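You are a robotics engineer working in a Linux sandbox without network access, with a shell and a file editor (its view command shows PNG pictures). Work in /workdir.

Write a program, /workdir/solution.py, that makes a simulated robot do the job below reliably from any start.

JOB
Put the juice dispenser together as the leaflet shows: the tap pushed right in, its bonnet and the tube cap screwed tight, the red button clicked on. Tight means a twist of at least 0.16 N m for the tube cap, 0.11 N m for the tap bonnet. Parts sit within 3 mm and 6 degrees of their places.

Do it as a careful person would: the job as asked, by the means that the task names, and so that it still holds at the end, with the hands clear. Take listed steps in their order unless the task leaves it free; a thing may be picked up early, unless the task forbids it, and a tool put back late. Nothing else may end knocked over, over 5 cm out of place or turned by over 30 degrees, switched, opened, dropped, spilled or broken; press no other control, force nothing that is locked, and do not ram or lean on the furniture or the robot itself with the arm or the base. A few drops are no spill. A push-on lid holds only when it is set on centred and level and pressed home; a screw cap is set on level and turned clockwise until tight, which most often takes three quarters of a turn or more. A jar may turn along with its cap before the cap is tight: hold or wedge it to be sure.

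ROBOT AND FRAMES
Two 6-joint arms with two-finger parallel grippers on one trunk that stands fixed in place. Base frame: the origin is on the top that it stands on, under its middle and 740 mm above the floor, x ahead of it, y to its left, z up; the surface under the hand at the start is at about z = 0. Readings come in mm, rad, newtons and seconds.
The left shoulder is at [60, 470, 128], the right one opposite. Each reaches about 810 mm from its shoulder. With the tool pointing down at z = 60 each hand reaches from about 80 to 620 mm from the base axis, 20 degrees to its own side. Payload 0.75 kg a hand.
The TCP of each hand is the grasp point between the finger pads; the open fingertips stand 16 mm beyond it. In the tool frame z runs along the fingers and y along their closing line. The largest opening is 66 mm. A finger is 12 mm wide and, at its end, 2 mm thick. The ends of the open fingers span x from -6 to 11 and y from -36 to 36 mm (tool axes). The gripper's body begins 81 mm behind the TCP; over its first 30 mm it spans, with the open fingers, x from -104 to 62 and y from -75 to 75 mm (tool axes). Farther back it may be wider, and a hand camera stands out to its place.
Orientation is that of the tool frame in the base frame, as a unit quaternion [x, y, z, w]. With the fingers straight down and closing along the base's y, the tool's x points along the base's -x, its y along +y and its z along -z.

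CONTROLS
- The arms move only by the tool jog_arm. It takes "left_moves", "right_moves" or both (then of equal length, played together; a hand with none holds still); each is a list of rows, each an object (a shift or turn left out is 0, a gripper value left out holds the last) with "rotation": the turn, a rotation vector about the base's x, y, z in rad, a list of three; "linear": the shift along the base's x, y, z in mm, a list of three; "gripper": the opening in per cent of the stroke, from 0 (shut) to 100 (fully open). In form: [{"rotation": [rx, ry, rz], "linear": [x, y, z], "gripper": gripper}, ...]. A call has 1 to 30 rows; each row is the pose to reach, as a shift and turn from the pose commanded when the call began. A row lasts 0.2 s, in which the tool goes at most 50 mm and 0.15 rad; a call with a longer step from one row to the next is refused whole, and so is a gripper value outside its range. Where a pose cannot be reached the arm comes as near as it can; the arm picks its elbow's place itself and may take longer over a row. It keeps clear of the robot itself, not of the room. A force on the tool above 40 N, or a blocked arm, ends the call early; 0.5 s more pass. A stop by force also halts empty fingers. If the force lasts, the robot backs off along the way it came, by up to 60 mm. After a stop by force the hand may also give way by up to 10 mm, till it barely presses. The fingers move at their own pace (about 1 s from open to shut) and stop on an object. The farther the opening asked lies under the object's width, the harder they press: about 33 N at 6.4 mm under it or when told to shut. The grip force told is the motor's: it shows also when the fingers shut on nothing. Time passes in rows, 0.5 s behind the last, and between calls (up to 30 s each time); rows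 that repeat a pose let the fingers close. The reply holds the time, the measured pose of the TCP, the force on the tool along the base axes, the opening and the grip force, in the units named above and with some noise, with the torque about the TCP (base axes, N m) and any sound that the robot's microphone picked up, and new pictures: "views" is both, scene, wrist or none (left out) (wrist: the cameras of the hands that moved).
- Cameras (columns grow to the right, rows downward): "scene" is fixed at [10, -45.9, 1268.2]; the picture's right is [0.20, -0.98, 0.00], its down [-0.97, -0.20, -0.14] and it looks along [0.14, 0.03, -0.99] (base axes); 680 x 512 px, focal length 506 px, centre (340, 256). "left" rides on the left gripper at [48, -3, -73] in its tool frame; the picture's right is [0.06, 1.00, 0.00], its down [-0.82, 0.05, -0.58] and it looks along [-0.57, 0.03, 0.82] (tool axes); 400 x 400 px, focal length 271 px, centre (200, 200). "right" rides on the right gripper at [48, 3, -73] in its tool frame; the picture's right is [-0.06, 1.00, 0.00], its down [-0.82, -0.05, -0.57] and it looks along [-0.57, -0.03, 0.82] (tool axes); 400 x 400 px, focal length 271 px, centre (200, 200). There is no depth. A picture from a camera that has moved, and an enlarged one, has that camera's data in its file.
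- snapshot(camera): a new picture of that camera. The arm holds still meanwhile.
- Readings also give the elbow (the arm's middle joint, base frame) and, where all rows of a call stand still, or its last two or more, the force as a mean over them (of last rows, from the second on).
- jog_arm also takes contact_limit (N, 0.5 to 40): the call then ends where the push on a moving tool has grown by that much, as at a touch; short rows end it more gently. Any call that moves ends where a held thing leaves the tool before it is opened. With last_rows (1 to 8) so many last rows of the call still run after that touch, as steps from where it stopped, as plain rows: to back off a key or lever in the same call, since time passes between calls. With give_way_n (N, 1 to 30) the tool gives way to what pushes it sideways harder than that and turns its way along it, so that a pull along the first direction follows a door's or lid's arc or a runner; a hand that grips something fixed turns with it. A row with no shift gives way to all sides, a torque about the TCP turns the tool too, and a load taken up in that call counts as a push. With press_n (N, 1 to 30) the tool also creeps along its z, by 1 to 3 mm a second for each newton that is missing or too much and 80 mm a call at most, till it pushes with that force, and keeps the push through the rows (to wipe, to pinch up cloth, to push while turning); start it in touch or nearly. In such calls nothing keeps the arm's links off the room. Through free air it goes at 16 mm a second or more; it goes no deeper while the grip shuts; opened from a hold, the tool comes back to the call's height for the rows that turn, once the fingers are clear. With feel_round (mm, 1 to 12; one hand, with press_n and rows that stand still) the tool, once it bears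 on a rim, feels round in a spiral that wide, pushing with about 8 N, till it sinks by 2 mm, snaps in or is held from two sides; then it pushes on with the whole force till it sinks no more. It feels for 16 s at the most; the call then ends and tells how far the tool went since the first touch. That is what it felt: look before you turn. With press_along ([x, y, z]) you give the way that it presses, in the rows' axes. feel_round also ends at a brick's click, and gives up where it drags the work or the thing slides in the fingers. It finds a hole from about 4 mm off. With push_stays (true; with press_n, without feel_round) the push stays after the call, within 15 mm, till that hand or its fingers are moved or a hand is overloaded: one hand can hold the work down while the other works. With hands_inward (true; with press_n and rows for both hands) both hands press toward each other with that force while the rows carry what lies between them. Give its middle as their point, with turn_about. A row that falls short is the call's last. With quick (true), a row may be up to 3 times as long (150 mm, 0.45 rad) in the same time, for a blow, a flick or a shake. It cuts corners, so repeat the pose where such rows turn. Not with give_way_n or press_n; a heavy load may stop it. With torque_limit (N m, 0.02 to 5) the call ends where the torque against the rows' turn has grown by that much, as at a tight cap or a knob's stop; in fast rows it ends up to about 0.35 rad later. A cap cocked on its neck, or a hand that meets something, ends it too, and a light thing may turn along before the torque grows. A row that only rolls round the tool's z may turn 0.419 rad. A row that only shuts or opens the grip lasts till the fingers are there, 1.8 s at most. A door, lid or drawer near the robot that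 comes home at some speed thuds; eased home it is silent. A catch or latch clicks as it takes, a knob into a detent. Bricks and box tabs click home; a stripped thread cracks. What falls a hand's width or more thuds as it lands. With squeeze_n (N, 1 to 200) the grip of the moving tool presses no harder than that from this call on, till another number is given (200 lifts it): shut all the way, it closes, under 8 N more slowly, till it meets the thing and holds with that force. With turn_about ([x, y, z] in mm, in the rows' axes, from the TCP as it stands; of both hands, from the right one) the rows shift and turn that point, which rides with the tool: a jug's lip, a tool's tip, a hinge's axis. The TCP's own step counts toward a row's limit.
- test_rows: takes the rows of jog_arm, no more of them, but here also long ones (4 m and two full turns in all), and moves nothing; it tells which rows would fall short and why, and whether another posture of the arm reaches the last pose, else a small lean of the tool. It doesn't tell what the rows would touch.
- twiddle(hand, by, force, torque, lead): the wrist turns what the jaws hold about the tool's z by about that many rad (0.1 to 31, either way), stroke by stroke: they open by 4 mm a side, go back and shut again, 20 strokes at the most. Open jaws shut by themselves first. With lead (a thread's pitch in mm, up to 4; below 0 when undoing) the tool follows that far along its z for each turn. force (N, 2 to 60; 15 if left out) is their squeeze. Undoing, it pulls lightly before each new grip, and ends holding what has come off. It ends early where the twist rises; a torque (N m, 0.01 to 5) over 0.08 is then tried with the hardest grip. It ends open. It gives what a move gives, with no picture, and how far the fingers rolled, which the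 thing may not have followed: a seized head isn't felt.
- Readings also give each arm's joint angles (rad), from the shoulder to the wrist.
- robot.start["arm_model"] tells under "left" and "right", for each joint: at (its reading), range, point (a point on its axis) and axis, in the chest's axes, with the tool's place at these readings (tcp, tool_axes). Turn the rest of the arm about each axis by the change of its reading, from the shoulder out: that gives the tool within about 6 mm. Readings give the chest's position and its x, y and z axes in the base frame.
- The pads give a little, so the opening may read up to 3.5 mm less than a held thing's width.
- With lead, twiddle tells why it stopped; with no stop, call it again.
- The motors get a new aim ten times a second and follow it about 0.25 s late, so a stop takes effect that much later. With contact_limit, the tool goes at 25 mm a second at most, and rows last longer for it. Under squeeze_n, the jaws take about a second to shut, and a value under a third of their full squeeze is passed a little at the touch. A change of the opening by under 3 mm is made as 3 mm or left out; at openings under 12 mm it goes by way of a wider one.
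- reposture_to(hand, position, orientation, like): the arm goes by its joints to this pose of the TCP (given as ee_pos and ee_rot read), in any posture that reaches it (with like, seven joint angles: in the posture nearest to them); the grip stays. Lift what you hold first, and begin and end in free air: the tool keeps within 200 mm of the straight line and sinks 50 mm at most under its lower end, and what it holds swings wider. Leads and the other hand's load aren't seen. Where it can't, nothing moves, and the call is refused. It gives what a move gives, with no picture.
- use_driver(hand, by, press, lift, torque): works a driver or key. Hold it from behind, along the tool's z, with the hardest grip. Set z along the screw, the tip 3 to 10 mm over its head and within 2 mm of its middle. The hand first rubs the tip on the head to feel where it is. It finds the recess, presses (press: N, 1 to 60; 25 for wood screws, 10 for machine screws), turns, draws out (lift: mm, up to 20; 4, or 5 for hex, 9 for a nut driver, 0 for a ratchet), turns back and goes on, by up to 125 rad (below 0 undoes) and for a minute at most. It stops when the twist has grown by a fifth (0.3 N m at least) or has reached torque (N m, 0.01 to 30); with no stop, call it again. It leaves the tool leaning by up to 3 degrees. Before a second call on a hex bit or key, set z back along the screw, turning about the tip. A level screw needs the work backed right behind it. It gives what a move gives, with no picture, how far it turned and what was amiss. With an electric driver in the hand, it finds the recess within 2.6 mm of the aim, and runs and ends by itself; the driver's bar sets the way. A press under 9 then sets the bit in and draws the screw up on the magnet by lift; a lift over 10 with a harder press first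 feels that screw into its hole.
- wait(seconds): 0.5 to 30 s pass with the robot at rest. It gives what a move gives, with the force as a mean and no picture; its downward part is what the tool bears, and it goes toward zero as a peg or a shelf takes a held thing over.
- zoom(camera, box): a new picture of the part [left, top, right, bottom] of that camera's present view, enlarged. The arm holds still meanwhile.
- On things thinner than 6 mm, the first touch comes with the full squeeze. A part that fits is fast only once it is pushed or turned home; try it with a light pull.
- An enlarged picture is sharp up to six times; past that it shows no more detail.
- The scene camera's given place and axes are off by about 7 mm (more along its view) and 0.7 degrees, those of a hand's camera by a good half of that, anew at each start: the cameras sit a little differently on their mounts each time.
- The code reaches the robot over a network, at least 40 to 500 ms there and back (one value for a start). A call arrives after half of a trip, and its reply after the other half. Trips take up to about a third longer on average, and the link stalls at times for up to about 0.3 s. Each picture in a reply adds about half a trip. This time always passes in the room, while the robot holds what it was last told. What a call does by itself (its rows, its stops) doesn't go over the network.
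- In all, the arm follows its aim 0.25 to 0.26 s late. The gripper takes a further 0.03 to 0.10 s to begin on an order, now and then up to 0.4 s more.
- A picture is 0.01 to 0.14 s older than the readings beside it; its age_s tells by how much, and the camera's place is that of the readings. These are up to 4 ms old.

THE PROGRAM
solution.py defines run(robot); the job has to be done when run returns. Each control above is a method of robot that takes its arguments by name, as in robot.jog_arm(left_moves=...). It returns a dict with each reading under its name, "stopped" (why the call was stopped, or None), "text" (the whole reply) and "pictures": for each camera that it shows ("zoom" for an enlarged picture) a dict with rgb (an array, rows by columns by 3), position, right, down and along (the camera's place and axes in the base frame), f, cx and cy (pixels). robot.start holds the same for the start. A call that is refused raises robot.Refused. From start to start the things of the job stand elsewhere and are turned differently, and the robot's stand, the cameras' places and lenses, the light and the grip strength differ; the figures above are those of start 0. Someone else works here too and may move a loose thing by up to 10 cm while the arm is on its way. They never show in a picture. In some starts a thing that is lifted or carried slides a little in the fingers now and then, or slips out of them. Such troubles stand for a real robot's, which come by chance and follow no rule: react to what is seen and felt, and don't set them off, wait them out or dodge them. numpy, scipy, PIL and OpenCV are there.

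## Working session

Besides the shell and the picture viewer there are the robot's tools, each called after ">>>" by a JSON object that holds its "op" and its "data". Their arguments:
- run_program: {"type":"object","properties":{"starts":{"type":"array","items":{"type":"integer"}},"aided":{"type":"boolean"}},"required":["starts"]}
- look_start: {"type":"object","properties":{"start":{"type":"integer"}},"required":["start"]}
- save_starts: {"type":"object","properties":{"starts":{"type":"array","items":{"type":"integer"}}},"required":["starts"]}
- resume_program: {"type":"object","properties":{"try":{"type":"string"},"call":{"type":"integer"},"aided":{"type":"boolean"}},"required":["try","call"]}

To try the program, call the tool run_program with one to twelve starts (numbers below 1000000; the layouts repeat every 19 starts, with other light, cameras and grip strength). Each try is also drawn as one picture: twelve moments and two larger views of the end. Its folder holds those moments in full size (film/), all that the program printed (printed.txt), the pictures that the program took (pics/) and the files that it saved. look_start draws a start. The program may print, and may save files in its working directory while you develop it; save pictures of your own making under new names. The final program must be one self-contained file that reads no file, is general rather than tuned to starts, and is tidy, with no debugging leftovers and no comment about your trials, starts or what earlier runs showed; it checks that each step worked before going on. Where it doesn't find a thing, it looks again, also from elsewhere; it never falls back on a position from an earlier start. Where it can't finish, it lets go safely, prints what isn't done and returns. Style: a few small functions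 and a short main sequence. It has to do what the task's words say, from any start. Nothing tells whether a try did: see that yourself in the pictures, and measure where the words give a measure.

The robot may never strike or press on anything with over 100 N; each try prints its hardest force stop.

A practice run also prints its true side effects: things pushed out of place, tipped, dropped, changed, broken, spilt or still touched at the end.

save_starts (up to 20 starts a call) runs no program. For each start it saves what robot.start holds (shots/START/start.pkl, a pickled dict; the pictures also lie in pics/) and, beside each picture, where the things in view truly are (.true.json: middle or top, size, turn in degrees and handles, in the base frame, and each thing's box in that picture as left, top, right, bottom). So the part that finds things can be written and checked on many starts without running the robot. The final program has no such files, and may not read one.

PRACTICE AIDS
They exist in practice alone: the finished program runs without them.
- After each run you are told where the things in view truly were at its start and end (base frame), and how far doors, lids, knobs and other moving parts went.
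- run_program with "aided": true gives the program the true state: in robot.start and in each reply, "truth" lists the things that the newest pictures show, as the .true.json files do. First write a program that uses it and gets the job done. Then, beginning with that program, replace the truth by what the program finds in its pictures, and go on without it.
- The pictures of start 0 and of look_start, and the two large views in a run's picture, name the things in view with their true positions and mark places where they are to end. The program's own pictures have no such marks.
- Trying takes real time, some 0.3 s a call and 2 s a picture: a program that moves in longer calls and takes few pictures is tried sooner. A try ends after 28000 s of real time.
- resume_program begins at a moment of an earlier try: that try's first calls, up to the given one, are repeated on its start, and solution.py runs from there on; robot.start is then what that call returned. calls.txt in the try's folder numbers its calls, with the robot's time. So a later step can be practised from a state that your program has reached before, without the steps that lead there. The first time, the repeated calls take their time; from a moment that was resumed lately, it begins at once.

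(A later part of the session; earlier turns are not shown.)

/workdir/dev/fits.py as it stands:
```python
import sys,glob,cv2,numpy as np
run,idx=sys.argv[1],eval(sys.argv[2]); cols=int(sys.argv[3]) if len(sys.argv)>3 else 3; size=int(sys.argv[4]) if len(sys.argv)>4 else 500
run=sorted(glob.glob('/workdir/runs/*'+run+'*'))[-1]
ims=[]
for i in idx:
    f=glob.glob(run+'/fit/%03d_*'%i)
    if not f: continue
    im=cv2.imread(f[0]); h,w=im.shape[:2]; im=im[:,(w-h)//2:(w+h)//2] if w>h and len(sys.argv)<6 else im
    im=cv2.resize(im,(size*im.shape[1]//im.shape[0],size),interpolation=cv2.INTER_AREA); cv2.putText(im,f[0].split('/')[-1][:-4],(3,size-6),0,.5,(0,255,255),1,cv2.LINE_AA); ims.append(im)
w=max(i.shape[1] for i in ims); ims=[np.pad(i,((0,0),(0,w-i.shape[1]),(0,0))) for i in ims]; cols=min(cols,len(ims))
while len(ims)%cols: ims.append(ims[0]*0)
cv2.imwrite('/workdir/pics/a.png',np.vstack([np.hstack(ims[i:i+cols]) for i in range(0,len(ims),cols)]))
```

```bash
cd /workdir; cat src/c_vision.py
```

```text
# ---------------------------------------------------------------- pictures

# Where a picture was taken from: the arm's side, its joints, and the camera's pose in the tool frame.
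Stance = namedtuple('Stance', 'side q mount')


class View:
    """A picture from a hand's camera."""

    def __init__(self, picture, arm):
        self.rgb, self.f = picture['rgb'], picture['f']
        self.centre = np.array([picture['cx'], picture['cy']]) - 0.5
        self.size = np.array(self.rgb.shape[1::-1])
        self.image = cv2.GaussianBlur(16 * np.sqrt(self.rgb.astype(np.float32) + 8), (0, 0), 0.7)
        u, _, v = np.linalg.svd(np.c_[picture['right'], picture['down'], picture['along']])
        camera = shift(*picture['position'])
        camera[:3, :3] = u @ v
        self.stance = Stance(arm.side, arm.q, inv(arm.reading) @ camera)
        self.mask = np.zeros(self.rgb.shape[:2], np.uint8)
        self.blockers, self.maps, self.table = [], None, None

    def pixels(self, points):
        return self.centre + self.f * points[..., :2] / np.maximum(points[..., 2:], 1)

    def rays(self, pixels):
        return np.concatenate([(pixels - self.centre) / self.f, np.ones_like(pixels[..., :1])], -1)

    def cover(self, points):
        """Masks the convex body with these corners, given in the camera's frame."""
        corners = np.clip(self.pixels(points), -1e4, 1e4).astype(np.int32)
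        cv2.fillConvexPoly(self.mask, cv2.convexHull(corners), 1)

    def shows(self, points):
        """Which points, in the camera's frame, are in the picture and behind nothing known."""
        uv = self.pixels(points)
        ok = (points[:, Z] > 10) & (uv > 2).all(1) & (uv < self.size - 3).all(1)
        ok[ok] = self.mask[uv[ok, 1].astype(int), uv[ok, 0].astype(int)] == 0
        for model, pose in self.blockers:
            into = inv(pose)
            ok[ok] = ~hidden(model, into[:3, 3], apply(into, points[ok]), 0.3)
        return ok

    def project(self, model, pose, spacing=4):
        """A model's edge points that show: in its own frame, in the camera's and in the picture, with their normals."""
        own, ways, dark = outline(model, inv(pose)[:3, 3], spacing * max(norm(pose[:3, 3]), 60) / self.f)
        points = apply(pose, own)
        uv, ok = self.pixels(points), self.shows(points)
        along = self.pixels(points + 0.1 * ways @ pose[:3, :3].T) - uv
        normals = along[:, ::-1] * (-1, 1) / (norm(along, axis=1, keepdims=True) + 1e-12)
        return own[ok], points[ok], uv[ok], normals[ok], dark[ok]

    def sample(self, uv):
        uv = uv.astype(np.float32)
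        return cv2.remap(self.image, uv[..., 0], uv[..., 1], cv2.INTER_LINEAR, borderMode=cv2.BORDER_REPLICATE)

    def nearest_edges(self, uv, normals, dark, reach):
        """For each point the offset to the likeliest edge along its normal, and a weight."""
        steps = np.arange(-reach - 1, reach + 1.01, 0.5)
        across = uv[:, None] + steps[:, None] * normals[:, None]
        along = normals[:, None, ::-1] * (1, -1)
        profile = np.mean([self.sample(across + k * along) for k in (-1.5, 0, 1.5)], axis=0)
        rise = profile[:, 2:] - profile[:, :-2]
        slope = norm(rise, axis=2) * ~(dark[:, None] & (rise.sum(2) < 0))
        before, here, after = slope[:, :-2], slope[:, 1:-1], slope[:, 2:]
        merit = ((here >= before) & (here > after)) * here / (here + 12) * np.exp(-1.4 * (steps[2:-2] / reach) ** 2)
        best = np.arange(len(uv)), merit.argmax(1)
        a, b, c = before[best], here[best], after[best]
        offset = steps[2:-2][best[1]] + 0.5 * np.clip(0.5 * (a - c) / np.minimum(a - 2 * b + c, -1e-6), -0.5, 0.5)
        return offset, (merit[best] > 0) * b * b / (b * b + 36)


def edge_maps(image, blur):
    """How clearly each pixel lies on an edge whose normal has one of eight directions."""
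    gx, gy = cv2.Sobel(image, cv2.CV_32F, 1, 0) / 8, cv2.Sobel(image, cv2.CV_32F, 0, 1) / 8
    xx, xy, yy = (gx * gx).sum(2), (gx * gy).sum(2), (gy * gy).sum(2)
    maps = []
    for a in circle(16)[:8]:
        energy = np.float32(np.cos(a) ** 2 * xx + np.sin(2 * a) * xy + np.sin(a) ** 2 * yy)
        clear = (energy / (xx + yy + 1e-3)) ** 4 * energy / (energy + 50)
        maps.append(cv2.GaussianBlur(cv2.dilate(clear, np.ones((3, 3))), (0, 0), blur))
    return maps


def direction_bins(normals):
    return np.round(np.arctan2(normals[:, 1], normals[:, 0]) * 8 / PI).astype(int) % 8


def peaks(scores, count, spacing):
    scores = scores.copy()
    for _ in range(count):
        v, u = np.unravel_index(scores.argmax(), scores.shape)
        yield u, v, scores[v, u]
        scores[max(0, v - spacing):v + spacing + 1, max(0, u - spacing):u + spacing + 1] = -np.inf


def likely_shifts(view, model, pose, radius):
    """The picture shifts within the radius at which the model's outline matches best."""
    _, _, uv, normals, _ = view.project(model, pose, 6)
    if view.maps is None:
        view.maps = [np.where(view.mask, 0.15, m) for m in edge_maps(view.image, 1.5)]
    maps = [np.pad(m, radius, constant_values=0.15) for m in view.maps]
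    scores = np.zeros((2 * radius + 1, 2 * radius + 1))
    for (u, v), k in zip(np.round(uv).astype(int), direction_bins(normals)):
        scores += maps[k][v:v + 2 * radius + 1, u:u + 2 * radius + 1]
    return [np.array([u, v]) - radius for u, v, _ in peaks(scores, 3, 4)]


SIZE_ERROR = 0.2


class Fit:
    """A model's pose in the camera's frame, refined on the picture's edges from an uncertain guess."""

    def __init__(self, view, model, guess, covariance, reach, jump=None):
        self.pose, self.score, self.count, self.settled = guess, 0.0, 0, False
        prior = inv(covariance)
        for radius in [r for r in (12, 9, 7, 5, 4, 3) if r <= reach] + [2.5, 2, 1.5]:
            own, points, uv, normals, dark = view.project(model, self.pose)
            if len(uv) < 10:
                return
            slope = np.c_[normals, -(normals * points[:, :2]).sum(1) / points[:, Z]] * view.f / points[:, Z:]
            slope = slope @ self.pose[:3, :3]
            jacobian = np.c_[slope, np.cross(own, slope)]
            if jump is None:
                offset, weight = view.nearest_edges(uv, normals, dark, radius)
            else:
                offset, weight, jump = normals @ jump, np.full(len(uv), 0.03), None
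            misfit = offset * (weight[0] != 0.03)
            depth = np.r_[own.mean(0) - inv(self.pose)[:3, 3], 0, 0, 0] * SIZE_ERROR / norm(own.std(0))
            for _ in range(4):
                weighted = jacobian.T * (weight / (1 + (misfit / (0.4 * radius)) ** 2) ** 2)
                damped = np.linalg.solve(np.eye(6) + weighted @ jacobian @ np.outer(depth, depth), weighted)
                information, pull = damped @ jacobian, damped @ offset
                step = np.linalg.solve(information + prior, pull - prior @ to_vector(inv(guess) @ self.pose))
                misfit = offset - jacobian @ step
            self.pose = self.pose @ to_pose(step)
        self.information, self.pull = information, pull - information @ step
        self.count, self.score = len(uv), float(np.mean(weight * np.exp(-misfit ** 2)))
        error = to_vector(inv(guess) @ self.pose)
        self.surprise = float(np.sqrt(error @ prior @ error))


def best_fit(view, model, guess, covariance):
    """Fits the model, searching as widely as the covariance of the guess calls for."""
    spread = guess[:3, :3] @ covariance[:3, :3] @ guess[:3, :3].T
    radius = int(3 * np.sqrt(spread[X, X] + spread[Y, Y]) * view.f / max(guess[Z, 3], 50))
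    fits = [Fit(view, model, guess, covariance, radius)]
    if radius > 5:
        fits += [Fit(view, model, guess, covariance, radius / 3 + 3, jump)
                 for jump in likely_shifts(view, model, guess, min(radius, 90))]
    return max(fits, key=lambda fit: fit.score and fit.score - 0.002 * fit.surprise ** 2)


# ---------------------------------------------------------------- searching a picture

TABLE = np.array([(-60, -600), (700, 600)])


def table_grid(corners, step):
    """Points of the table top between two corners, in rows of rising y."""
    x, y = np.meshgrid(*(np.arange(low, high, step) for low, high in np.transpose(corners)))
    return np.stack([x, y, 0 * x], -1)


def colour_maps(image, table):
    """How clearly each pixel has each colour, judged against the colour of the table."""
    r, g, b = np.moveaxis(2 * np.log(image / table), -1, 0)
    grey = np.minimum(2 * (b - r) - 0.14, 0.7 - (b - r))
    cues = {'blue': b - r - 0.6, 'red': r - g - 0.35, 'dark': np.minimum(-g - 0.45, 0.6 - np.abs(b - r)),
            'grey': np.minimum(grey, g + 0.55), 'pale': np.minimum(grey, g + 0.2), 'wood': np.minimum(2 * (r - b) - 0.18, g + 0.4)}
    return {name: np.clip(0.5 + 4 * cue, 0, 1) for name, cue in cues.items()}


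def tint(view, name, pose):
    """How well the colours fit a thing at this pose in the camera's frame."""
    return np.mean([colour_maps(view.sample(view.pixels(apply(pose, at))[None]), view.table)[colour].mean()
                    for colour, at in LOOKS[name][1].items()])


class Overhead:
    """A view redrawn from straight above, in layers for the heights at which a thing's edges lie."""
    CELL, STOREY, BORDER = 2.0, 8.0, 130

    def __init__(self, view, camera):
        self.view, self.camera, self.layers = view, camera, {}
        spots = table_grid(TABLE, 20).reshape(-1, 3)
        spots = spots[view.shows(apply(inv(camera), spots)) & (norm(spots - camera[:3, 3], axis=1) < 1.8 * camera[Z, 3])]
        view.table = np.median(view.sample(view.pixels(apply(inv(camera), spots))[None])[0], axis=0)
        self.middle = spots.mean(0)
        self.ground = table_grid([spots.min(0)[:2] - 20, spots.max(0)[:2] + 20], self.CELL)

    def layer(self, storey):
        if storey not in self.layers:
            uv = self.view.pixels(apply(inv(self.camera), self.ground + (0, 0, storey * self.STOREY))).astype(np.float32)
            image, seen = self.view.sample(uv), cv2.remap(1 - self.view.mask, uv, None, cv2.INTER_NEAREST)
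            maps = {**dict(enumerate(edge_maps(image, 1.0))), **colour_maps(image, self.view.table)}
            self.layers[storey] = {key: np.pad(np.uint8(255 * plane * seen), self.BORDER) for key, plane in maps.items()}
        return self.layers[storey]

    def gather(self, keys, points):
        """For each spot of the table the mean of the named maps at these offsets from it."""
        rows, columns = self.ground.shape[:2]
        storeys = np.round(points[:, Z] / self.STOREY).astype(int)
        slant = (self.camera[:2, 3] - self.middle[:2]) / self.camera[Z, 3]
        cells = np.round((points[:, :2] + np.outer(storeys * self.STOREY - points[:, Z], slant)) / self.CELL).astype(int)
        total = np.zeros((rows, columns), np.uint16)
        for key, storey, (u, v) in zip(keys, storeys, cells + self.BORDER):
            total += self.layer(storey)[key][v:v + rows, u:u + columns]
        return total / np.float32(255 * len(points))

    def candidates(self, name):
        """The likeliest poses of a thing, each after its score."""
        poses, colours = LOOKS[name]
        best, which = np.zeros(self.ground.shape[:2], np.float32), np.zeros(self.ground.shape[:2], int)
        for k, pose in enumerate(poses):
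            eye = apply(inv(shift(*self.middle) @ pose), self.camera[:3, 3])
            points, ways, _ = outline(MODELS[name], eye, 3 + EXTENT[name] / 12)
            points, ways = apply(pose, points), ways @ pose[:3, :3].T
            level = np.abs(ways[:, Z]) < 0.9
            scores = self.gather(direction_bins(ways[level, 1::-1] * (1, -1)), points[level])
            scores *= 0.3 + sum(self.gather([colour] * len(at), apply(pose, at)) for colour, at in colours.items()) / len(colours)
            which[scores > best], best = k, np.maximum(best, scores)
        return [(score, shift(*self.ground[v, u]) @ poses[which[v, u]]) for u, v, score in peaks(best, 4, 8)]


# ---------------------------------------------------------------- calibration

def spread(sideways, up, tilt, yaw):
    """Covariance of a pose in its own frame."""
    return np.diag(np.square([sideways, sideways, up, tilt, tilt, yaw]))


def on_table(pose, sideways, yaw):
    """Covariance of the pose of a thing that rests on the table, whichever side is up."""
    carry = adjoint(inv(pose) @ shift(*pose[:3, 3]))
    return carry @ spread(sideways, 0.4, 0.004, yaw) @ carry.T


class Survey:
    """Least squares over all sightings for joint offsets, camera mounts and resting things.

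    The unknowns are six joint offsets and six mount errors for each arm,
    and six more for each place at which a thing has rested.
    """
    SIGMA = np.array(2 * ([0.02, 0.02, 0.02, 0.06, 0.05, 0.01] + [4] * 3 + [0.007] * 3))
    CAMERA_NOISE, MODEL_NOISE = spread(0.5, 0.5, 0.002, 0.002), spread(0.2, 0.5, 0.004, 0.003)

    def __init__(self):
        self.errors, self.covariance = np.zeros(24), np.diag(self.SIGMA ** 2)
        self.places, self.priors, self.sightings = [], [], []

    def offsets(self, side):
        return self.errors[6 - 6 * side:][:6]

    def mount(self, stance):
        return stance.mount @ to_pose(self.errors[12 - 6 * stance.side:][:6])

    def camera(self, stance):
        """The camera's pose, and how it moves with the calibration errors."""
        side, first, jacobian = stance.side, 6 - 6 * stance.side, np.zeros((6, 24))
        frames = chain(side, stance.q + self.offsets(side))
        pose = frames[-1] @ self.mount(stance)
        for j, axis in enumerate(AXES):
            jacobian[:, first + j] = adjoint(inv(pose) @ frames[j])[:, 3 + axis] * (-side if axis == Z else 1)
        jacobian[:, first + 6:first + 12] = np.eye(6)
        return pose, jacobian

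    def add_place(self, pose, covariance):
        self.places.append(pose)
        self.priors.append((pose, inv(covariance)))
        self.covariance = np.pad(self.covariance, (0, 6))
        self.covariance[-6:, -6:] = covariance
        return len(self.places) - 1

    def linearise(self, stance, pose):
        """A pose as the camera should see it, how that moves with the errors and the pose, and the noise left over."""
        camera, jacobian = self.camera(stance)
        pose = inv(camera) @ pose
        carry = adjoint(inv(pose))
        return pose, np.c_[-carry @ jacobian, np.eye(6)], carry @ self.CAMERA_NOISE @ carry.T + self.MODEL_NOISE

    def predict(self, stance, place):
        """A place as the camera should see it, with its covariance."""
        pose, jacobian, noise = self.linearise(stance, self.places[place])
        unknowns = np.r_[0:24, 24 + 6 * place:30 + 6 * place]
        return pose, jacobian @ self.covariance[np.ix_(unknowns, unknowns)] @ jacobian.T + noise

    def preview(self, stance, pose):
        """The same for a pose that is taken to be exact."""
        pose, jacobian, noise = self.linearise(stance, pose)
        return pose, jacobian[:, :24] @ self.covariance[:24, :24] @ jacobian[:, :24].T + noise

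    def solve(self):
        for _ in range(2):
            size = len(self.covariance)
            normal, pull = np.zeros((size, size)), np.zeros(size)
            normal[:24, :24], pull[:24] = np.diag(self.SIGMA ** -2), -self.errors / self.SIGMA ** 2
            for k, (pose, weight) in enumerate(self.priors):
                own = slice(24 + 6 * k, 30 + 6 * k)
                normal[own, own], pull[own] = weight, -weight @ to_vector(inv(pose) @ self.places[k])
            for stance, place, fit in self.sightings:
                pose, jacobian, noise = self.linearise(stance, self.places[place])
                unknowns = np.r_[0:24, 24 + 6 * place:30 + 6 * place]
                damp = inv(np.eye(6) + fit.information @ noise)
                weight, error = damp @ fit.information, to_vector(inv(pose) @ fit.pose)
                trust = 1 / (1 + error @ weight @ error / 15) if fit.settled else 1
                normal[np.ix_(unknowns, unknowns)] += trust * jacobian.T @ weight @ jacobian
                pull[unknowns] += trust * jacobian.T @ (weight @ error + damp @ fit.pull)
                fit.settled = True
            self.covariance = inv(normal)
            step = self.covariance @ pull
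            self.errors += step[:24]
            self.places = [pose @ to_pose(d) for pose, d in zip(self.places, step[24:].reshape(-1, 6))]
```

```bash
cd /workdir/dev; cat full.py dbg.py ed.py sm lg; ls
```

```text
import sys; sys.path.insert(0,'/workdir/dev')
from dbg import *
def run(robot):
    S.keep=True; drive(robot,patience=4)
import sys,pickle,time,os,traceback; sys.path.insert(0,'/workdir/dev')
import numpy as np, cv2, sol
from sol import *
np.set_printoptions(precision=1,suppress=True,linewidth=220)
NAMES={'dispenser stand':'stand','drip pan':'pan','drip grid':'grid','cooling block':'block','juice tank':'tank','tap body':'tap','valve plunger':'plunger','ice tube':'tube','tank lid':'lid','tap bonnet':'bonnet','tap button':'button','tube cap':'cap','tap holder':'holder','leaflet':'leaflet'}
class S: keep=False; calls=0; n=0; truth={}; log=None; t0=time.time(); cell=None; quiet=0; depth=0; t=0; step=0; last=''
def log(*a):
    if S.log is None: S.log=open('log.txt','a')
    print(*a,file=S.log,flush=True)
def tpose(t):
    n=NAMES[t['name']]; M=shift(*t['centre'])@turn(Z,np.radians(t['yaw']))
    if n=='tap': return M@(turn(Z,-PI/2)@turn(Y,PI/2) if t['tilt']>45 else np.eye(4))@shift(0,-22,4.3)
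    M[2,3]=t['foot_top_z'][0] if t['tilt']<1 else t['centre'][2]-t['size'][2]/2
    return M@shift(y={'stand':44.3,'tank':11.3}.get(n,0))
def note(reply):
    for t in reply.get('truth') or []:
        if t['name'] in NAMES: S.truth[NAMES[t['name']]]=t
def vec(M):
    v=to_vector(M); return np.r_[v[:3],np.degrees(v[3:])]
def overlay(view,model,pose,text='',scale=1.5):
    im=cv2.resize(((view.rgb/255.)**.7*255).astype(np.uint8),None,fx=scale,fy=scale,interpolation=cv2.INTER_CUBIC)
    own,pts,uv,n,_=view.project(model,pose,5)
    for u,v in (uv+.5)*scale-.5: cv2.circle(im,(int(round(u*8)),int(round(v*8))),7,(0,255,0),-1,cv2.LINE_AA,3)
    cv2.putText(im,text,(3,16),0,.55,(255,0,255),1,cv2.LINE_AA); return im
def dump(im,name=''):
    os.makedirs('fit',exist_ok=True); cv2.imwrite('fit/%03d_%s.jpg'%(S.n,name),im[...,::-1],[1,85]); S.n+=1
def wrap(cls,name,after):
    f=getattr(cls,name)
    def g(*a,**k):
        r=f(*a,**k); after(r,*a,**k); return r
    setattr(cls,name,g)
def on_call(r,cell,control,**k):
    S.calls+=1; note(r); S.cell=cell; S.t=r.get('time_s',S.t)
    extra=' / '.join(l for l in r['text'].split('\n') if l.strip() and not l.startswith(('left_','right_','chest','time_s','truth','pictures')) and 'joints allow a turn' not in l and not l.startswith('stops so far'))
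    if control in('snapshot','zoom'): log('   . #%d'%S.calls,control,k['camera']); return
    arms=[a for a in cell.arms if a.name+'_moves' in k or k.get('hand')==a.name] or cell.arms
    for a in arms:
        rows=k.get(a.name+'_moves',[])
        log('   . #%d t%.0f'%(S.calls,S.t),control[:4],a.name[0],len(rows),'g%.0f'%(rows[0]['gripper']*.66) if rows and 'gripper' in rows[0] else '',a.pose[:3,3],'F',a.force.round(),'M',a.moment.tolist(),'gap',a.gap,{x:y for x,y in k.items() if 'moves' not in x} or '')
    if r.get('stopped') or extra: log('  !! #%d'%S.calls,'STOP:',r.get('stopped'),'|',extra[:400])
def report(kind,ok,cell,view,thing,fit,guess):
    W=cell.survey.camera(view.stance)[0]@fit.pose; e=''
    if thing.name in S.truth:
        Tp=tpose(S.truth[thing.name]); e='vs truth %s'%(vec(inv(Tp)@W) if not thing.round else np.r_[W[:3,3]-Tp[:3,3],np.degrees(W[:2,2]),S.truth[thing.name]['tilt']])
    log('  fit %d %s %s %s %s score %.2f n %d sur %.1f moved'%(S.n,kind,'ok' if ok else 'FAIL','lr'[view.stance.side<0],thing.name,fit.score,fit.count,getattr(fit,'surprise',-1)),vec(inv(guess)@fit.pose),e)
    if S.keep:
        os.makedirs('fit',exist_ok=True); pickle.dump(dict(name=thing.name,rgb=view.rgb,f=view.f,centre=view.centre,mask=view.mask.astype(bool),blockers=[(next((n for n in MODELS if MODELS[n] is m),'tap'),p) for m,p in view.blockers],guess=guess,cov=S.fits[0][2],pose=fit.pose,camera=cell.survey.camera(view.stance)[0],truth=S.truth.get(thing.name),held=kind=='held'),open('fit/p%03d_%s.pkl'%(S.n,thing.name),'wb'))
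    dump(overlay(view,thing.model,fit.pose,'%d %s %s %.2f'%(S.n,kind,thing.name,fit.score),1.5),thing.name)
def trace(mod,name):
    f=getattr(mod,name)
    def g(*a,**k):
        log('%s> %s'%('-'*S.depth,name),*[x.name for x in a if hasattr(x,'name')],'#%d t%.0f real %.0f'%(S.calls,S.t,time.time()-S.t0)); S.depth+=1
        try: r=f(*a,**k)
        except Trouble as e:
            if S.last is not e: log('XXXX',name,'raised:',e,[fr.name for fr in traceback.extract_tb(e.__traceback__) if fr.name!='g'][:8]); S.last=e
            raise
        finally: S.depth-=1
        if isinstance(r,(bool,np.bool_)): log('%s< %s'%('-'*S.depth,name),r)
        return r
    setattr(mod,name,g)
def truth(cell,*names):
    for n in names:
        if n in S.truth:
            t=S.truth[n]; par=SEATS[n].parent if n in SEATS else None
            log('  TRUTH',n,t['centre'],'yaw',t['yaw'],'tilt',t['tilt'],t['foot_top_z'],'in seat',vec(inv(tpose(S.truth[par])@SEATS[n].place)@tpose(t)) if par in S.truth else '')
def checkpoint(cell,name):
    robot,cell.robot=cell.robot,None
    for a in cell.arms: a.lens.maps=None; a.lens.blockers=[]
    pickle.dump((cell,S.calls,S.truth),open(name+'.pkl','wb')); cell.robot=robot
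    log('CHECKPOINT',name,'call',S.calls)
def restore(robot,path):
    cell,S.calls,S.truth=pickle.load(open('/workdir/runs/'+path+'.pkl','rb')); cell.robot=robot; S.cell=cell
    for t in cell.things.values():
        new=Thing(t.name); new.__dict__.update({k:v for k,v in t.__dict__.items() if k not in('model','handle')}); t.__dict__.update(new.__dict__)
    return cell
def install():
    wrap(Cell,'call',on_call); S.fits=[]
    wrap(Cell,'match',lambda fit,cell,view,thing,guess,cov: S.fits.append((fit,guess,cov)))
    sight,held=Cell.sight,Cell.sight_held
    wrap(Arm,'follow',lambda r,a,path,*x,**k: log('   . follow err',(chain(a.side,np.array(path[-1]))[-1]-a.pose)[:3,3],'bias',a.bias))
    st=Arm.settle
    def settle(a,goal,*x):
        n=S.calls; st(a,goal,*x); log('   . settle',S.calls-n,a.error(goal)*(1,1,1,57.3,57.3,57.3))
    Arm.settle=settle
    def s1(cell,view,thing,*a,**k):
        S.fits=[]; ok=sight(cell,view,thing,*a,**k)
        if S.fits: report('rest',ok,cell,view,thing,*S.fits[-1][:2])
        return ok
    def s2(cell,view,arm,*a,**k):
        S.fits=[]; ok=held(cell,view,arm,*a,**k)
        if S.fits: report('held',ok,cell,view,arm.held,max(zip(S.fits,sol.SLIDES),key=lambda f:f[0][0].score-f[1][2]*CLARITY.get(arm.held.name,1))[0][0],S.fits[0][1]); log('        ',[round(f[0].score,2) for f in S.fits])
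        return ok
    Cell.sight,Cell.sight_held=s1,s2
    def on_search(r,cell,views,things):
        for t in things:
            if t.pose is None: log('  search',t.name,'MISSING'); continue
            e=t.pose[:3,3]-tpose(S.truth[t.name])[:3,3] if t.name in S.truth else ''
            log('  search',t.name,t.pose[:3,3],'yaw %.0f'%np.degrees(heading(t.pose)),'err',e)
    wrap(sol,'search',on_search)
    wrap(sol,'is_seated',lambda r,cell,arm,thing,h: (log('  misfit',np.array(sol.misfit(cell,thing,h))*(1,1,57.3)),truth(cell,thing.name)))
    for n in S.TRACE.split():
        if hasattr(sol,n): trace(sol,n)
S.TRACE='look_around station_views search find calibrate pick release put_down move move_aside fetch enter insert is_seated lay_by brace withdraw drag straddle regrip leave tighten wedge recover fit push_home let_go'
def drive(robot,resume=None,stop=99,patience=2):
    rec=sol.recover; S.troubles=0
    def recover(cell):
        S.troubles+=1
        if S.troubles>patience: raise Trouble('x')
        rec(cell)
    sol.recover=recover
    install(); note(robot.start); first=0
    if resume:
        cell=restore(robot,resume); first=int(resume.split('ck')[-1]); sol.Cell=lambda r: cell
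        if first>=0: sol.look_around=lambda c: None
    def stepper(k,text,action):
        def act(cell,thing):
            if S.step<=k and S.depth==0: checkpoint(cell,'ck%d'%k); S.step=k+1
            log('=== STEP',k,text,'#%d t%.0f real %.0f'%(S.calls,S.t,time.time()-S.t0))
            return action(cell,thing)
        return act
    sol.STEPS=[(t,stepper(k,t,a),n) for k,(t,a,n) in enumerate(sol.STEPS)][first:stop]
    try: sol.run(robot)
    except Exception: log(traceback.format_exc()); print(traceback.format_exc()[-600:]); raise
    if S.cell: checkpoint(S.cell,'ck%d'%min(stop,first+len(sol.STEPS)))
    log('END #%d t%.0f real %.0f'%(S.calls,S.t,time.time()-S.t0))
import os; os.chdir('/workdir/src')
def edit(p,*pairs):
    s=open(p).read()
    for a,b in zip(pairs[::2],pairs[1::2]):
        assert s.count(a)==1,(p,a,s.count(a)); s=s.replace(a,b)
    open(p,'w').write(s)
def swap(p,start,end,new):
    s=open(p).read(); a=s.index(start); b=s.index(end,a+1) if end else len(s); open(p,'w').write(s[:a]+new+s[b:])
#!/bin/bash
# sm RUNPREFIX : one-screen summary
for d in /workdir/runs/$1*; do echo "## $(basename $d) $(grep ^END $d/log.txt)"
awk '/=== STEP/{s=$3} /XXXX/{sub(/\[.*/,"");print "  s" s, $0} /< enter False/{print "  s" s " enter False"} /STOP: [^N]/{print "  s" s, substr($0,1,110)} /Error/{print} /heard/&&!/snap/{sub(/.*heard/,"");print "  s" s " heard" substr($0,1,40)}' $d/log.txt | uniq -c | cut -c6-150 | head -${2:-12}; done
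#!/bin/bash
# lg RUN from to [all]
f=$(ls -d /workdir/runs/*$1* | tail -1)/log.txt
awk -v a="$2" -v b="$3" '$0~a{p=1} p&&$0~b&&n>0{exit} p{n++;print}' $f | { if [ -n "$4" ]; then cat; else grep -v "^   \. " | grep -v "withdraw"; fi; } | sed 's/  */ /g; s/\[ /[/g; s/ real [0-9]*//' | cut -c1-200
__pycache__
build.py
conv.py
dbg.py
dbg_old.py
dims.py
ed.py
ex.py
fits.py
full.py
kin.py
lay.py
lg
lib0.py
m1.txt
m2.txt
meas.py
mock.py
old_solution_collect.py
plot.py
rect.py
scenes.py
self1.py
self2.py
self3.py
self4.py
self5.py
self6.py
selfBF.pkl
sheet.py
showlog.py
sm
sol.py
sol_old.py
t1.py
t10.py
t11.py
t12.py
t13.py
t14.py
t15.py
t16.py
t17.py
t18.py
t19.py
t2.pkl
t2.py
t20.py
t21.py
t22.py
t23.py
t24.py
t3.pkl
t3.py
t4.py
t5.py
t6.py
t7.py
t8.py
t9.py
tune.py
vis0.py
```

```bash
cd /workdir; grep -n "^def \|^class \|^[A-Z_, ]* = " src/a_geometry.py | cut -c1-170; sed -n '/^def nudged/,/^def between/p' src/a_geometry.py; sed -n '/^def between/,/^# ----/p' src/a_geometry.py | head -30; df -h /workdir | tail -1; du -sh runs
```

```text
15:PI = np.pi
16:X, Y, Z = range(3)
17:UP = np.array([0, 0, 1.0])
20:class Trouble(Exception):
26:def shift(x=0.0, y=0.0, z=0.0):
32:def turn(axis, angle):
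46:def apply(pose, points):
50:def to_vector(pose):
55:def to_pose(vector):
61:def nudged(pose, motion):
66:def adjoint(pose):
72:def apart(a, b):
78:def between(a, b, length, angle):
85:def heading(pose):
89:def circle(count):
95:SHOULDER = {1: np.array([60, 470, 128.0]), -1: np.array([60, -470, 128.0])}
96:UPPER_ARM, FOREARM, HAND = (59.55, 0, 300), 300, 199.7
97:AXES = (Z, Y, Y, Z, Y, Z)
98:LOWEST = np.array([-2.9, -1.7, 0.45, -2.9, 0.2, -2.95])
99:HIGHEST = np.array([2.9, 1.17, 2.9, 2.9, 2.1, 2.95])
102:def chain(side, q):
112:def joints_for(side, pose):
128:def slack(q):
135:class Box:
165:class Tube:
209:class Line:
225:def rectangle(width, depth, z, x=0.0, y=0.0, dark=False):
229:def ring(radius, z, dark=False):
233:def hidden(model, eye, points, grow=-0.15):
244:def outline(model, eye, step):
258:def distance(model, pose, points):
def nudged(pose, motion):
    """The pose shifted along the base's axes and turned about them at its own origin."""
    return shift(*pose[:3, 3]) @ to_pose(motion) @ shift(*-pose[:3, 3]) @ pose


def adjoint(pose):
    """Carries a small motion from the frame of the pose to its parent frame."""
    rotation = pose[:3, :3]
    return np.block([[rotation, np.cross(pose[:3, 3], rotation.T).T], [np.zeros((3, 3)), rotation]])


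def apart(a, b):
    """Distance and angle between two poses."""
    offset = to_vector(inv(a) @ b)
    return norm(offset[:3]), norm(offset[3:])


def between(a, b, length, angle):
def between(a, b, length, angle):
    """Poses on the straight way from a to b, ending with b, no farther apart than given."""
    motion = to_vector(inv(a) @ b)
    count = int(max(norm(motion[:3]) / length, norm(motion[3:]) / angle)) + 1
    return [a @ to_pose(motion * (k + 1) / count) for k in range(count)]


def heading(pose):
    return np.arctan2(pose[1, 0], pose[0, 0])


def circle(count):
    return np.arange(count) * 2 * PI / count


# ---------------------------------------------------------------- arm kinematics
/dev/vda        252G  4.4G   77G   6% /
2.9G	runs
```

```bash
cd /workdir/dev; ./lg 075_start81 "STEP 5" "STEP 6" | head -70
```

```text
=== STEP 5 push the tap in #530 t903
> fetch tap #530 t903
-> move tap #530 t903
--> pick right tap #530 t903
 fit 107 rest ok r tap score 0.70 n 178 sur 0.4 moved [0.1 -0.2 -0.4 1.4 -0.1 0.1] vs truth [-0. 1.8 0.5 0.5 -0.1 0.1]
 fit 108 rest ok r tap score 0.67 n 212 sur 0.9 moved [0.2 0.1 -0. -0. -0.1 0.2] vs truth [0.1 1.9 0.4 0.5 -0.2 0.3]
 fit 109 held ok r tap score 0.76 n 233 sur 1.0 moved [-0.1 -0.1 -0.5 0.5 -0.1 0.9] vs truth [0.5 2.4 -6.2 19.4 -0.1 1.3]
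 [0.44, 0.76, 0.69, 0.37, 0.24, 0.22]
--> put_down right #540 t920
 fit 110 held ok r tap score 0.69 n 234 sur 0.4 moved [-0.3 0.2 0.1 0. 0.1 -0.1] vs truth [0.4 19.7 -24.9 101.8 0.4 0.3]
 [0.6, 0.69, 0.61, 0.31, 0.2, 0.18]
---> release right #547 t933
 fit 111 rest ok r tap score 0.56 n 192 sur 0.5 moved [0.1 0.3 -0.4 -0.1 -0.1 0.1] vs truth [-0.1 2.6 2.5 -0.1 -0.1 0.1]
-> pick left tap #552 t943
 fit 112 rest ok l tap score 0.55 n 201 sur 0.2 moved [0.1 0.6 0.3 -0.6 -0. 0. ] vs truth [-0.1 3.2 2.8 -0.7 -0.1 0.2]
 fit 113 rest ok l tap score 0.50 n 247 sur 0.3 moved [0.2 -0.1 0. 0.1 -0. -0. ] vs truth [0.1 3.1 2.8 -0.6 -0.1 0.2]
 fit 114 held ok l tap score 0.70 n 259 sur 1.2 moved [1.9 -0.1 -1.2 0.8 0.2 0.8] vs truth [3.3 4.6 6.9 -13.5 -0.1 0.9]
 [0.24, 0.61, 0.7, 0.46, 0.3, 0.26]
> insert left #561 t957
 fit 115 held ok l tap score 0.56 n 254 sur 2.0 moved [0.5 2.7 1. 1.6 -0.2 -0.2] vs truth [2.8 -3.6 -0.9 1.8 0.1 1.2]
 [0.15, 0.46, 0.56, 0.56, 0.56, 0.56]
 fit 116 rest FAIL l stand score 0.00 n 0 sur -1.0 moved [0. 0. 0. -0. -0. -0.] vs truth [2.1 -3.3 -1.1 0.1 0. 0.4]
 fit 117 rest FAIL l tank score 0.00 n 0 sur -1.0 moved [-0. 0. 0. -0. -0. -0.] vs truth [3.1 -2.4 -1.1 0.1 0. 0.9]
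 fit 118 held ok l tap score 0.58 n 254 sur 0.9 moved [0.2 -0.3 -0.4 0.2 -0.1 -1.6] vs truth [4. -3.8 -1.4 0.6 -0.1 0.5]
 [0.37, 0.58, 0.57, 0.57, 0.57, 0.57]
 fit 119 rest ok l stand score 0.71 n 26 sur 0.9 moved [0.5 -0.4 0.5 0. -0. -0. ] vs truth [2.4 -3.6 -0.8 0.1 -0. 0.4]
 fit 120 rest ok l tank score 0.71 n 64 sur 1.4 moved [-0.6 -0.5 1.1 -0.1 -0.1 2.2] vs truth [2.5 -2.9 -0.1 -0.1 -0. 3.1]
-> enter left #570 t980
-< enter False
 fit 121 held ok l tap score 0.56 n 260 sur 0.5 moved [-0.1 0.2 -0.2 -0.1 -0.1 -1. ] vs truth [3.5 -3.8 -1.7 0.3 -0.7 0.6]
 [0.44, 0.56, 0.56, 0.56, 0.56, 0.56]
 fit 122 rest ok l stand score 0.86 n 21 sur 0.4 moved [0.2 -0.2 0. -0. 0. 0. ] vs truth [2.2 -3.5 -1.1 0. 0. 0.4]
 fit 123 rest ok l tank score 0.63 n 61 sur 1.0 moved [0.1 1.7 -0. 0. 0. -0.1] vs truth [2.5 -3. -1.1 0.1 0.1 0.7]
-> enter left #586 t998
-< enter False
 fit 124 held ok l tap score 0.59 n 259 sur 0.5 moved [0.1 -0.4 0.2 0.2 0. 0.1] vs truth [2.5 -4.2 -1.2 0.4 -0.2 0.2]
 [0.33, 0.59, 0.59, 0.59, 0.59, 0.59]
 fit 125 rest ok l stand score 0.80 n 25 sur 0.5 moved [0.3 -0.1 0.2 -0.1 -0. 0. ] vs truth [2.2 -3.5 -0.9 0. -0. 0.4]
 fit 126 rest ok l tank score 0.60 n 67 sur 1.0 moved [0. 1.2 0.4 0. 0. 1.6] vs truth [2.5 -3.5 -0.5 0. 0. 0.6]
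-> enter left #601 t1015
-< enter False
 fit 127 held ok l tap score 0.56 n 262 sur 0.6 moved [-0.2 0.4 0.2 -0.2 -0.1 -0.4] vs truth [2.7 -3.7 -0.9 0.1 -0.3 0.6]
 [0.4, 0.56, 0.56, 0.56, 0.56, 0.56]
 fit 128 rest ok l stand score 0.78 n 25 sur 0.4 moved [0.2 -0.1 0.1 -0. -0. 0. ] vs truth [2.2 -3.6 -1.1 0. -0. 0.4]
 fit 129 rest ok l tank score 0.63 n 68 sur 1.1 moved [0.3 1.6 0.3 0. 0. 1.1] vs truth [2.8 -3.2 -0.8 0. 0. 0.6]
-> enter left #615 t1031
-< enter False
 fit 130 held ok l tap score 0.56 n 260 sur 0.6 moved [0.1 -0.5 -0. 0.2 0. 0.4] vs truth [3.2 -4.9 -1. 0.6 -0.1 0.5]
 [0.36, 0.56, 0.55, 0.55, 0.55, 0.56]
 fit 131 rest ok l stand score 0.64 n 32 sur 0.5 moved [0.2 -0.2 0.1 -0. 0. 0. ] vs truth [2.3 -3.7 -1. 0. 0. 0.4]
 fit 132 rest ok l tank score 0.62 n 68 sur 1.2 moved [0.2 1.4 0. -0. 0. 2. ] vs truth [2.8 -3.5 -1. 0. 0. 1.4]
-> enter left #631 t1050
-< enter False
 fit 133 held ok l tap score 0.53 n 261 sur 0.5 moved [0. 0. -0. -0. -0. -0.] vs truth [2.4 -4.3 -1.4 0.4 -0.2 1. ]
 [0.53, 0.54, 0.54, 0.54, 0.54, 0.54]
 fit 134 rest ok l stand score 0.83 n 25 sur 0.3 moved [0.1 -0.1 -0. -0. 0. 0. ] vs truth [2.2 -3.7 -1.1 0. 0. 0.4]
 fit 135 rest ok l tank score 0.67 n 67 sur 1.5 moved [0.2 1.5 0.6 -0. 0. 2.7] vs truth [2.9 -3.4 -0.6 0. 0.1 1.6]
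-> enter left #647 t1068
-< enter False
 fit 136 held ok l tap score 0.60 n 257 sur 1.5 moved [0.5 0.2 0.5 -0.9 -1.6 0.2] vs truth [4. -4.8 -0.8 -0.5 -1.8 1.2]
 [0.52, 0.54, 0.6, 0.6, 0.6, 0.6]
 fit 137 rest ok l stand score 0.73 n 26 sur 0.5 moved [0.2 -0.2 -0.1 -0. 0. 0. ] vs truth [2.3 -3.8 -1.3 0. 0.1 0.4]
 fit 138 rest ok l tank score 0.66 n 67 sur 1.5 moved [0.5 1.4 0.1 0. 0. 2.7] vs truth [2.4 -3.7 -1.2 0. 0.1 1.2]
-> enter left #659 t1083
-< enter False
XXXX insert raised: the tap does not go in ['insert']
> recover #684 t1109
 fit 139 held ok l tap score 0.63 n 260 sur 1.8 moved [0.1 0.2 -0.2 0. -1.7 -0.4] vs truth [4. -4.3 -1.4 0.4 -1.7 1.1]
 [0.51, 0.58, 0.63, 0.63, 0.63, 0.63]
-> lay_by left #691 t1125
```

```bash
cd /workdir/dev; python3 fits.py 075_start81 "[118,120,136,138]" 2 520; ./lg 075_start81 "enter left #570" "enter False" all | cut -c1-150
```

```text
-> enter left #570 t980
 . #571 t983 jog_ l 6 [87.1 56.8 151.1] F [0. 1. -6.] M [-0.17, -0.09, 0.03] gap 54.2 
 . follow err [-1.2 -0.8 0.5] bias [-0.1 1.4 1.8]
 . #572 t985 jog_ l 2 [89.3 56.3 151.3] F [-3. -4. -5.] M [-0.15, -0.03, 0.13] gap 54.2 
 . follow err [2.6 0. 0.2] bias [1.2 1.4 1.9]
 . #573 t986 jog_ l 1 [94. 55.8 151.7] F [-2. -4. -4.] M [-0.12, -0.02, 0.13] gap 54.2 
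 . #574 t986 jog_ l 1 [95.7 56.7 151.4] F [-2. -4. -5.] M [-0.1, -0.04, 0.1] gap 54.2 
 . settle 2 [1.1 -0.2 0.1 0.3 0.1 0.1]
 . #575 t987 jog_ l 1 [97.7 57. 152. ] F [-2. -5. -5.] M [-0.11, -0.06, 0.13] gap 54.2 
 . #576 t988 jog_ l 1 [99.6 56.6 151.8] F [-2. -4. -5.] M [-0.11, -0.02, 0.05] gap 54.2 
 . #577 t989 jog_ l 1 [99.7 56. 152.1] F [-5. -4. -6.] M [-0.07, -0.01, 0.07] gap 54.2 
 . #578 t990 jog_ l 1 [99.9 56.1 151.7] F [-4. -5. -3.] M [0.08, 0.01, 0.0] gap 54.2 
 . #579 t991 jog_ l 1 [99.8 56.9 151.9] F [-5. -3. -4.] M [-0.03, -0.05, -0.04] gap 54.2 
 . #580 t992 jog_ l 1 [99.9 57.3 152.8] F [-4. -1. -1.] M [0.16, -0.04, -0.24] gap 54.2 
 . #581 t992 jog_ l 1 [99.9 57.4 152.8] F [-6. 0. -1.] M [0.07, -0.06, -0.1] gap 54.2 
 . #582 t993 jog_ l 1 [99.9 57.3 153. ] F [-7. 1. 1.] M [0.14, 0.1, -0.21] gap 54.2 
```

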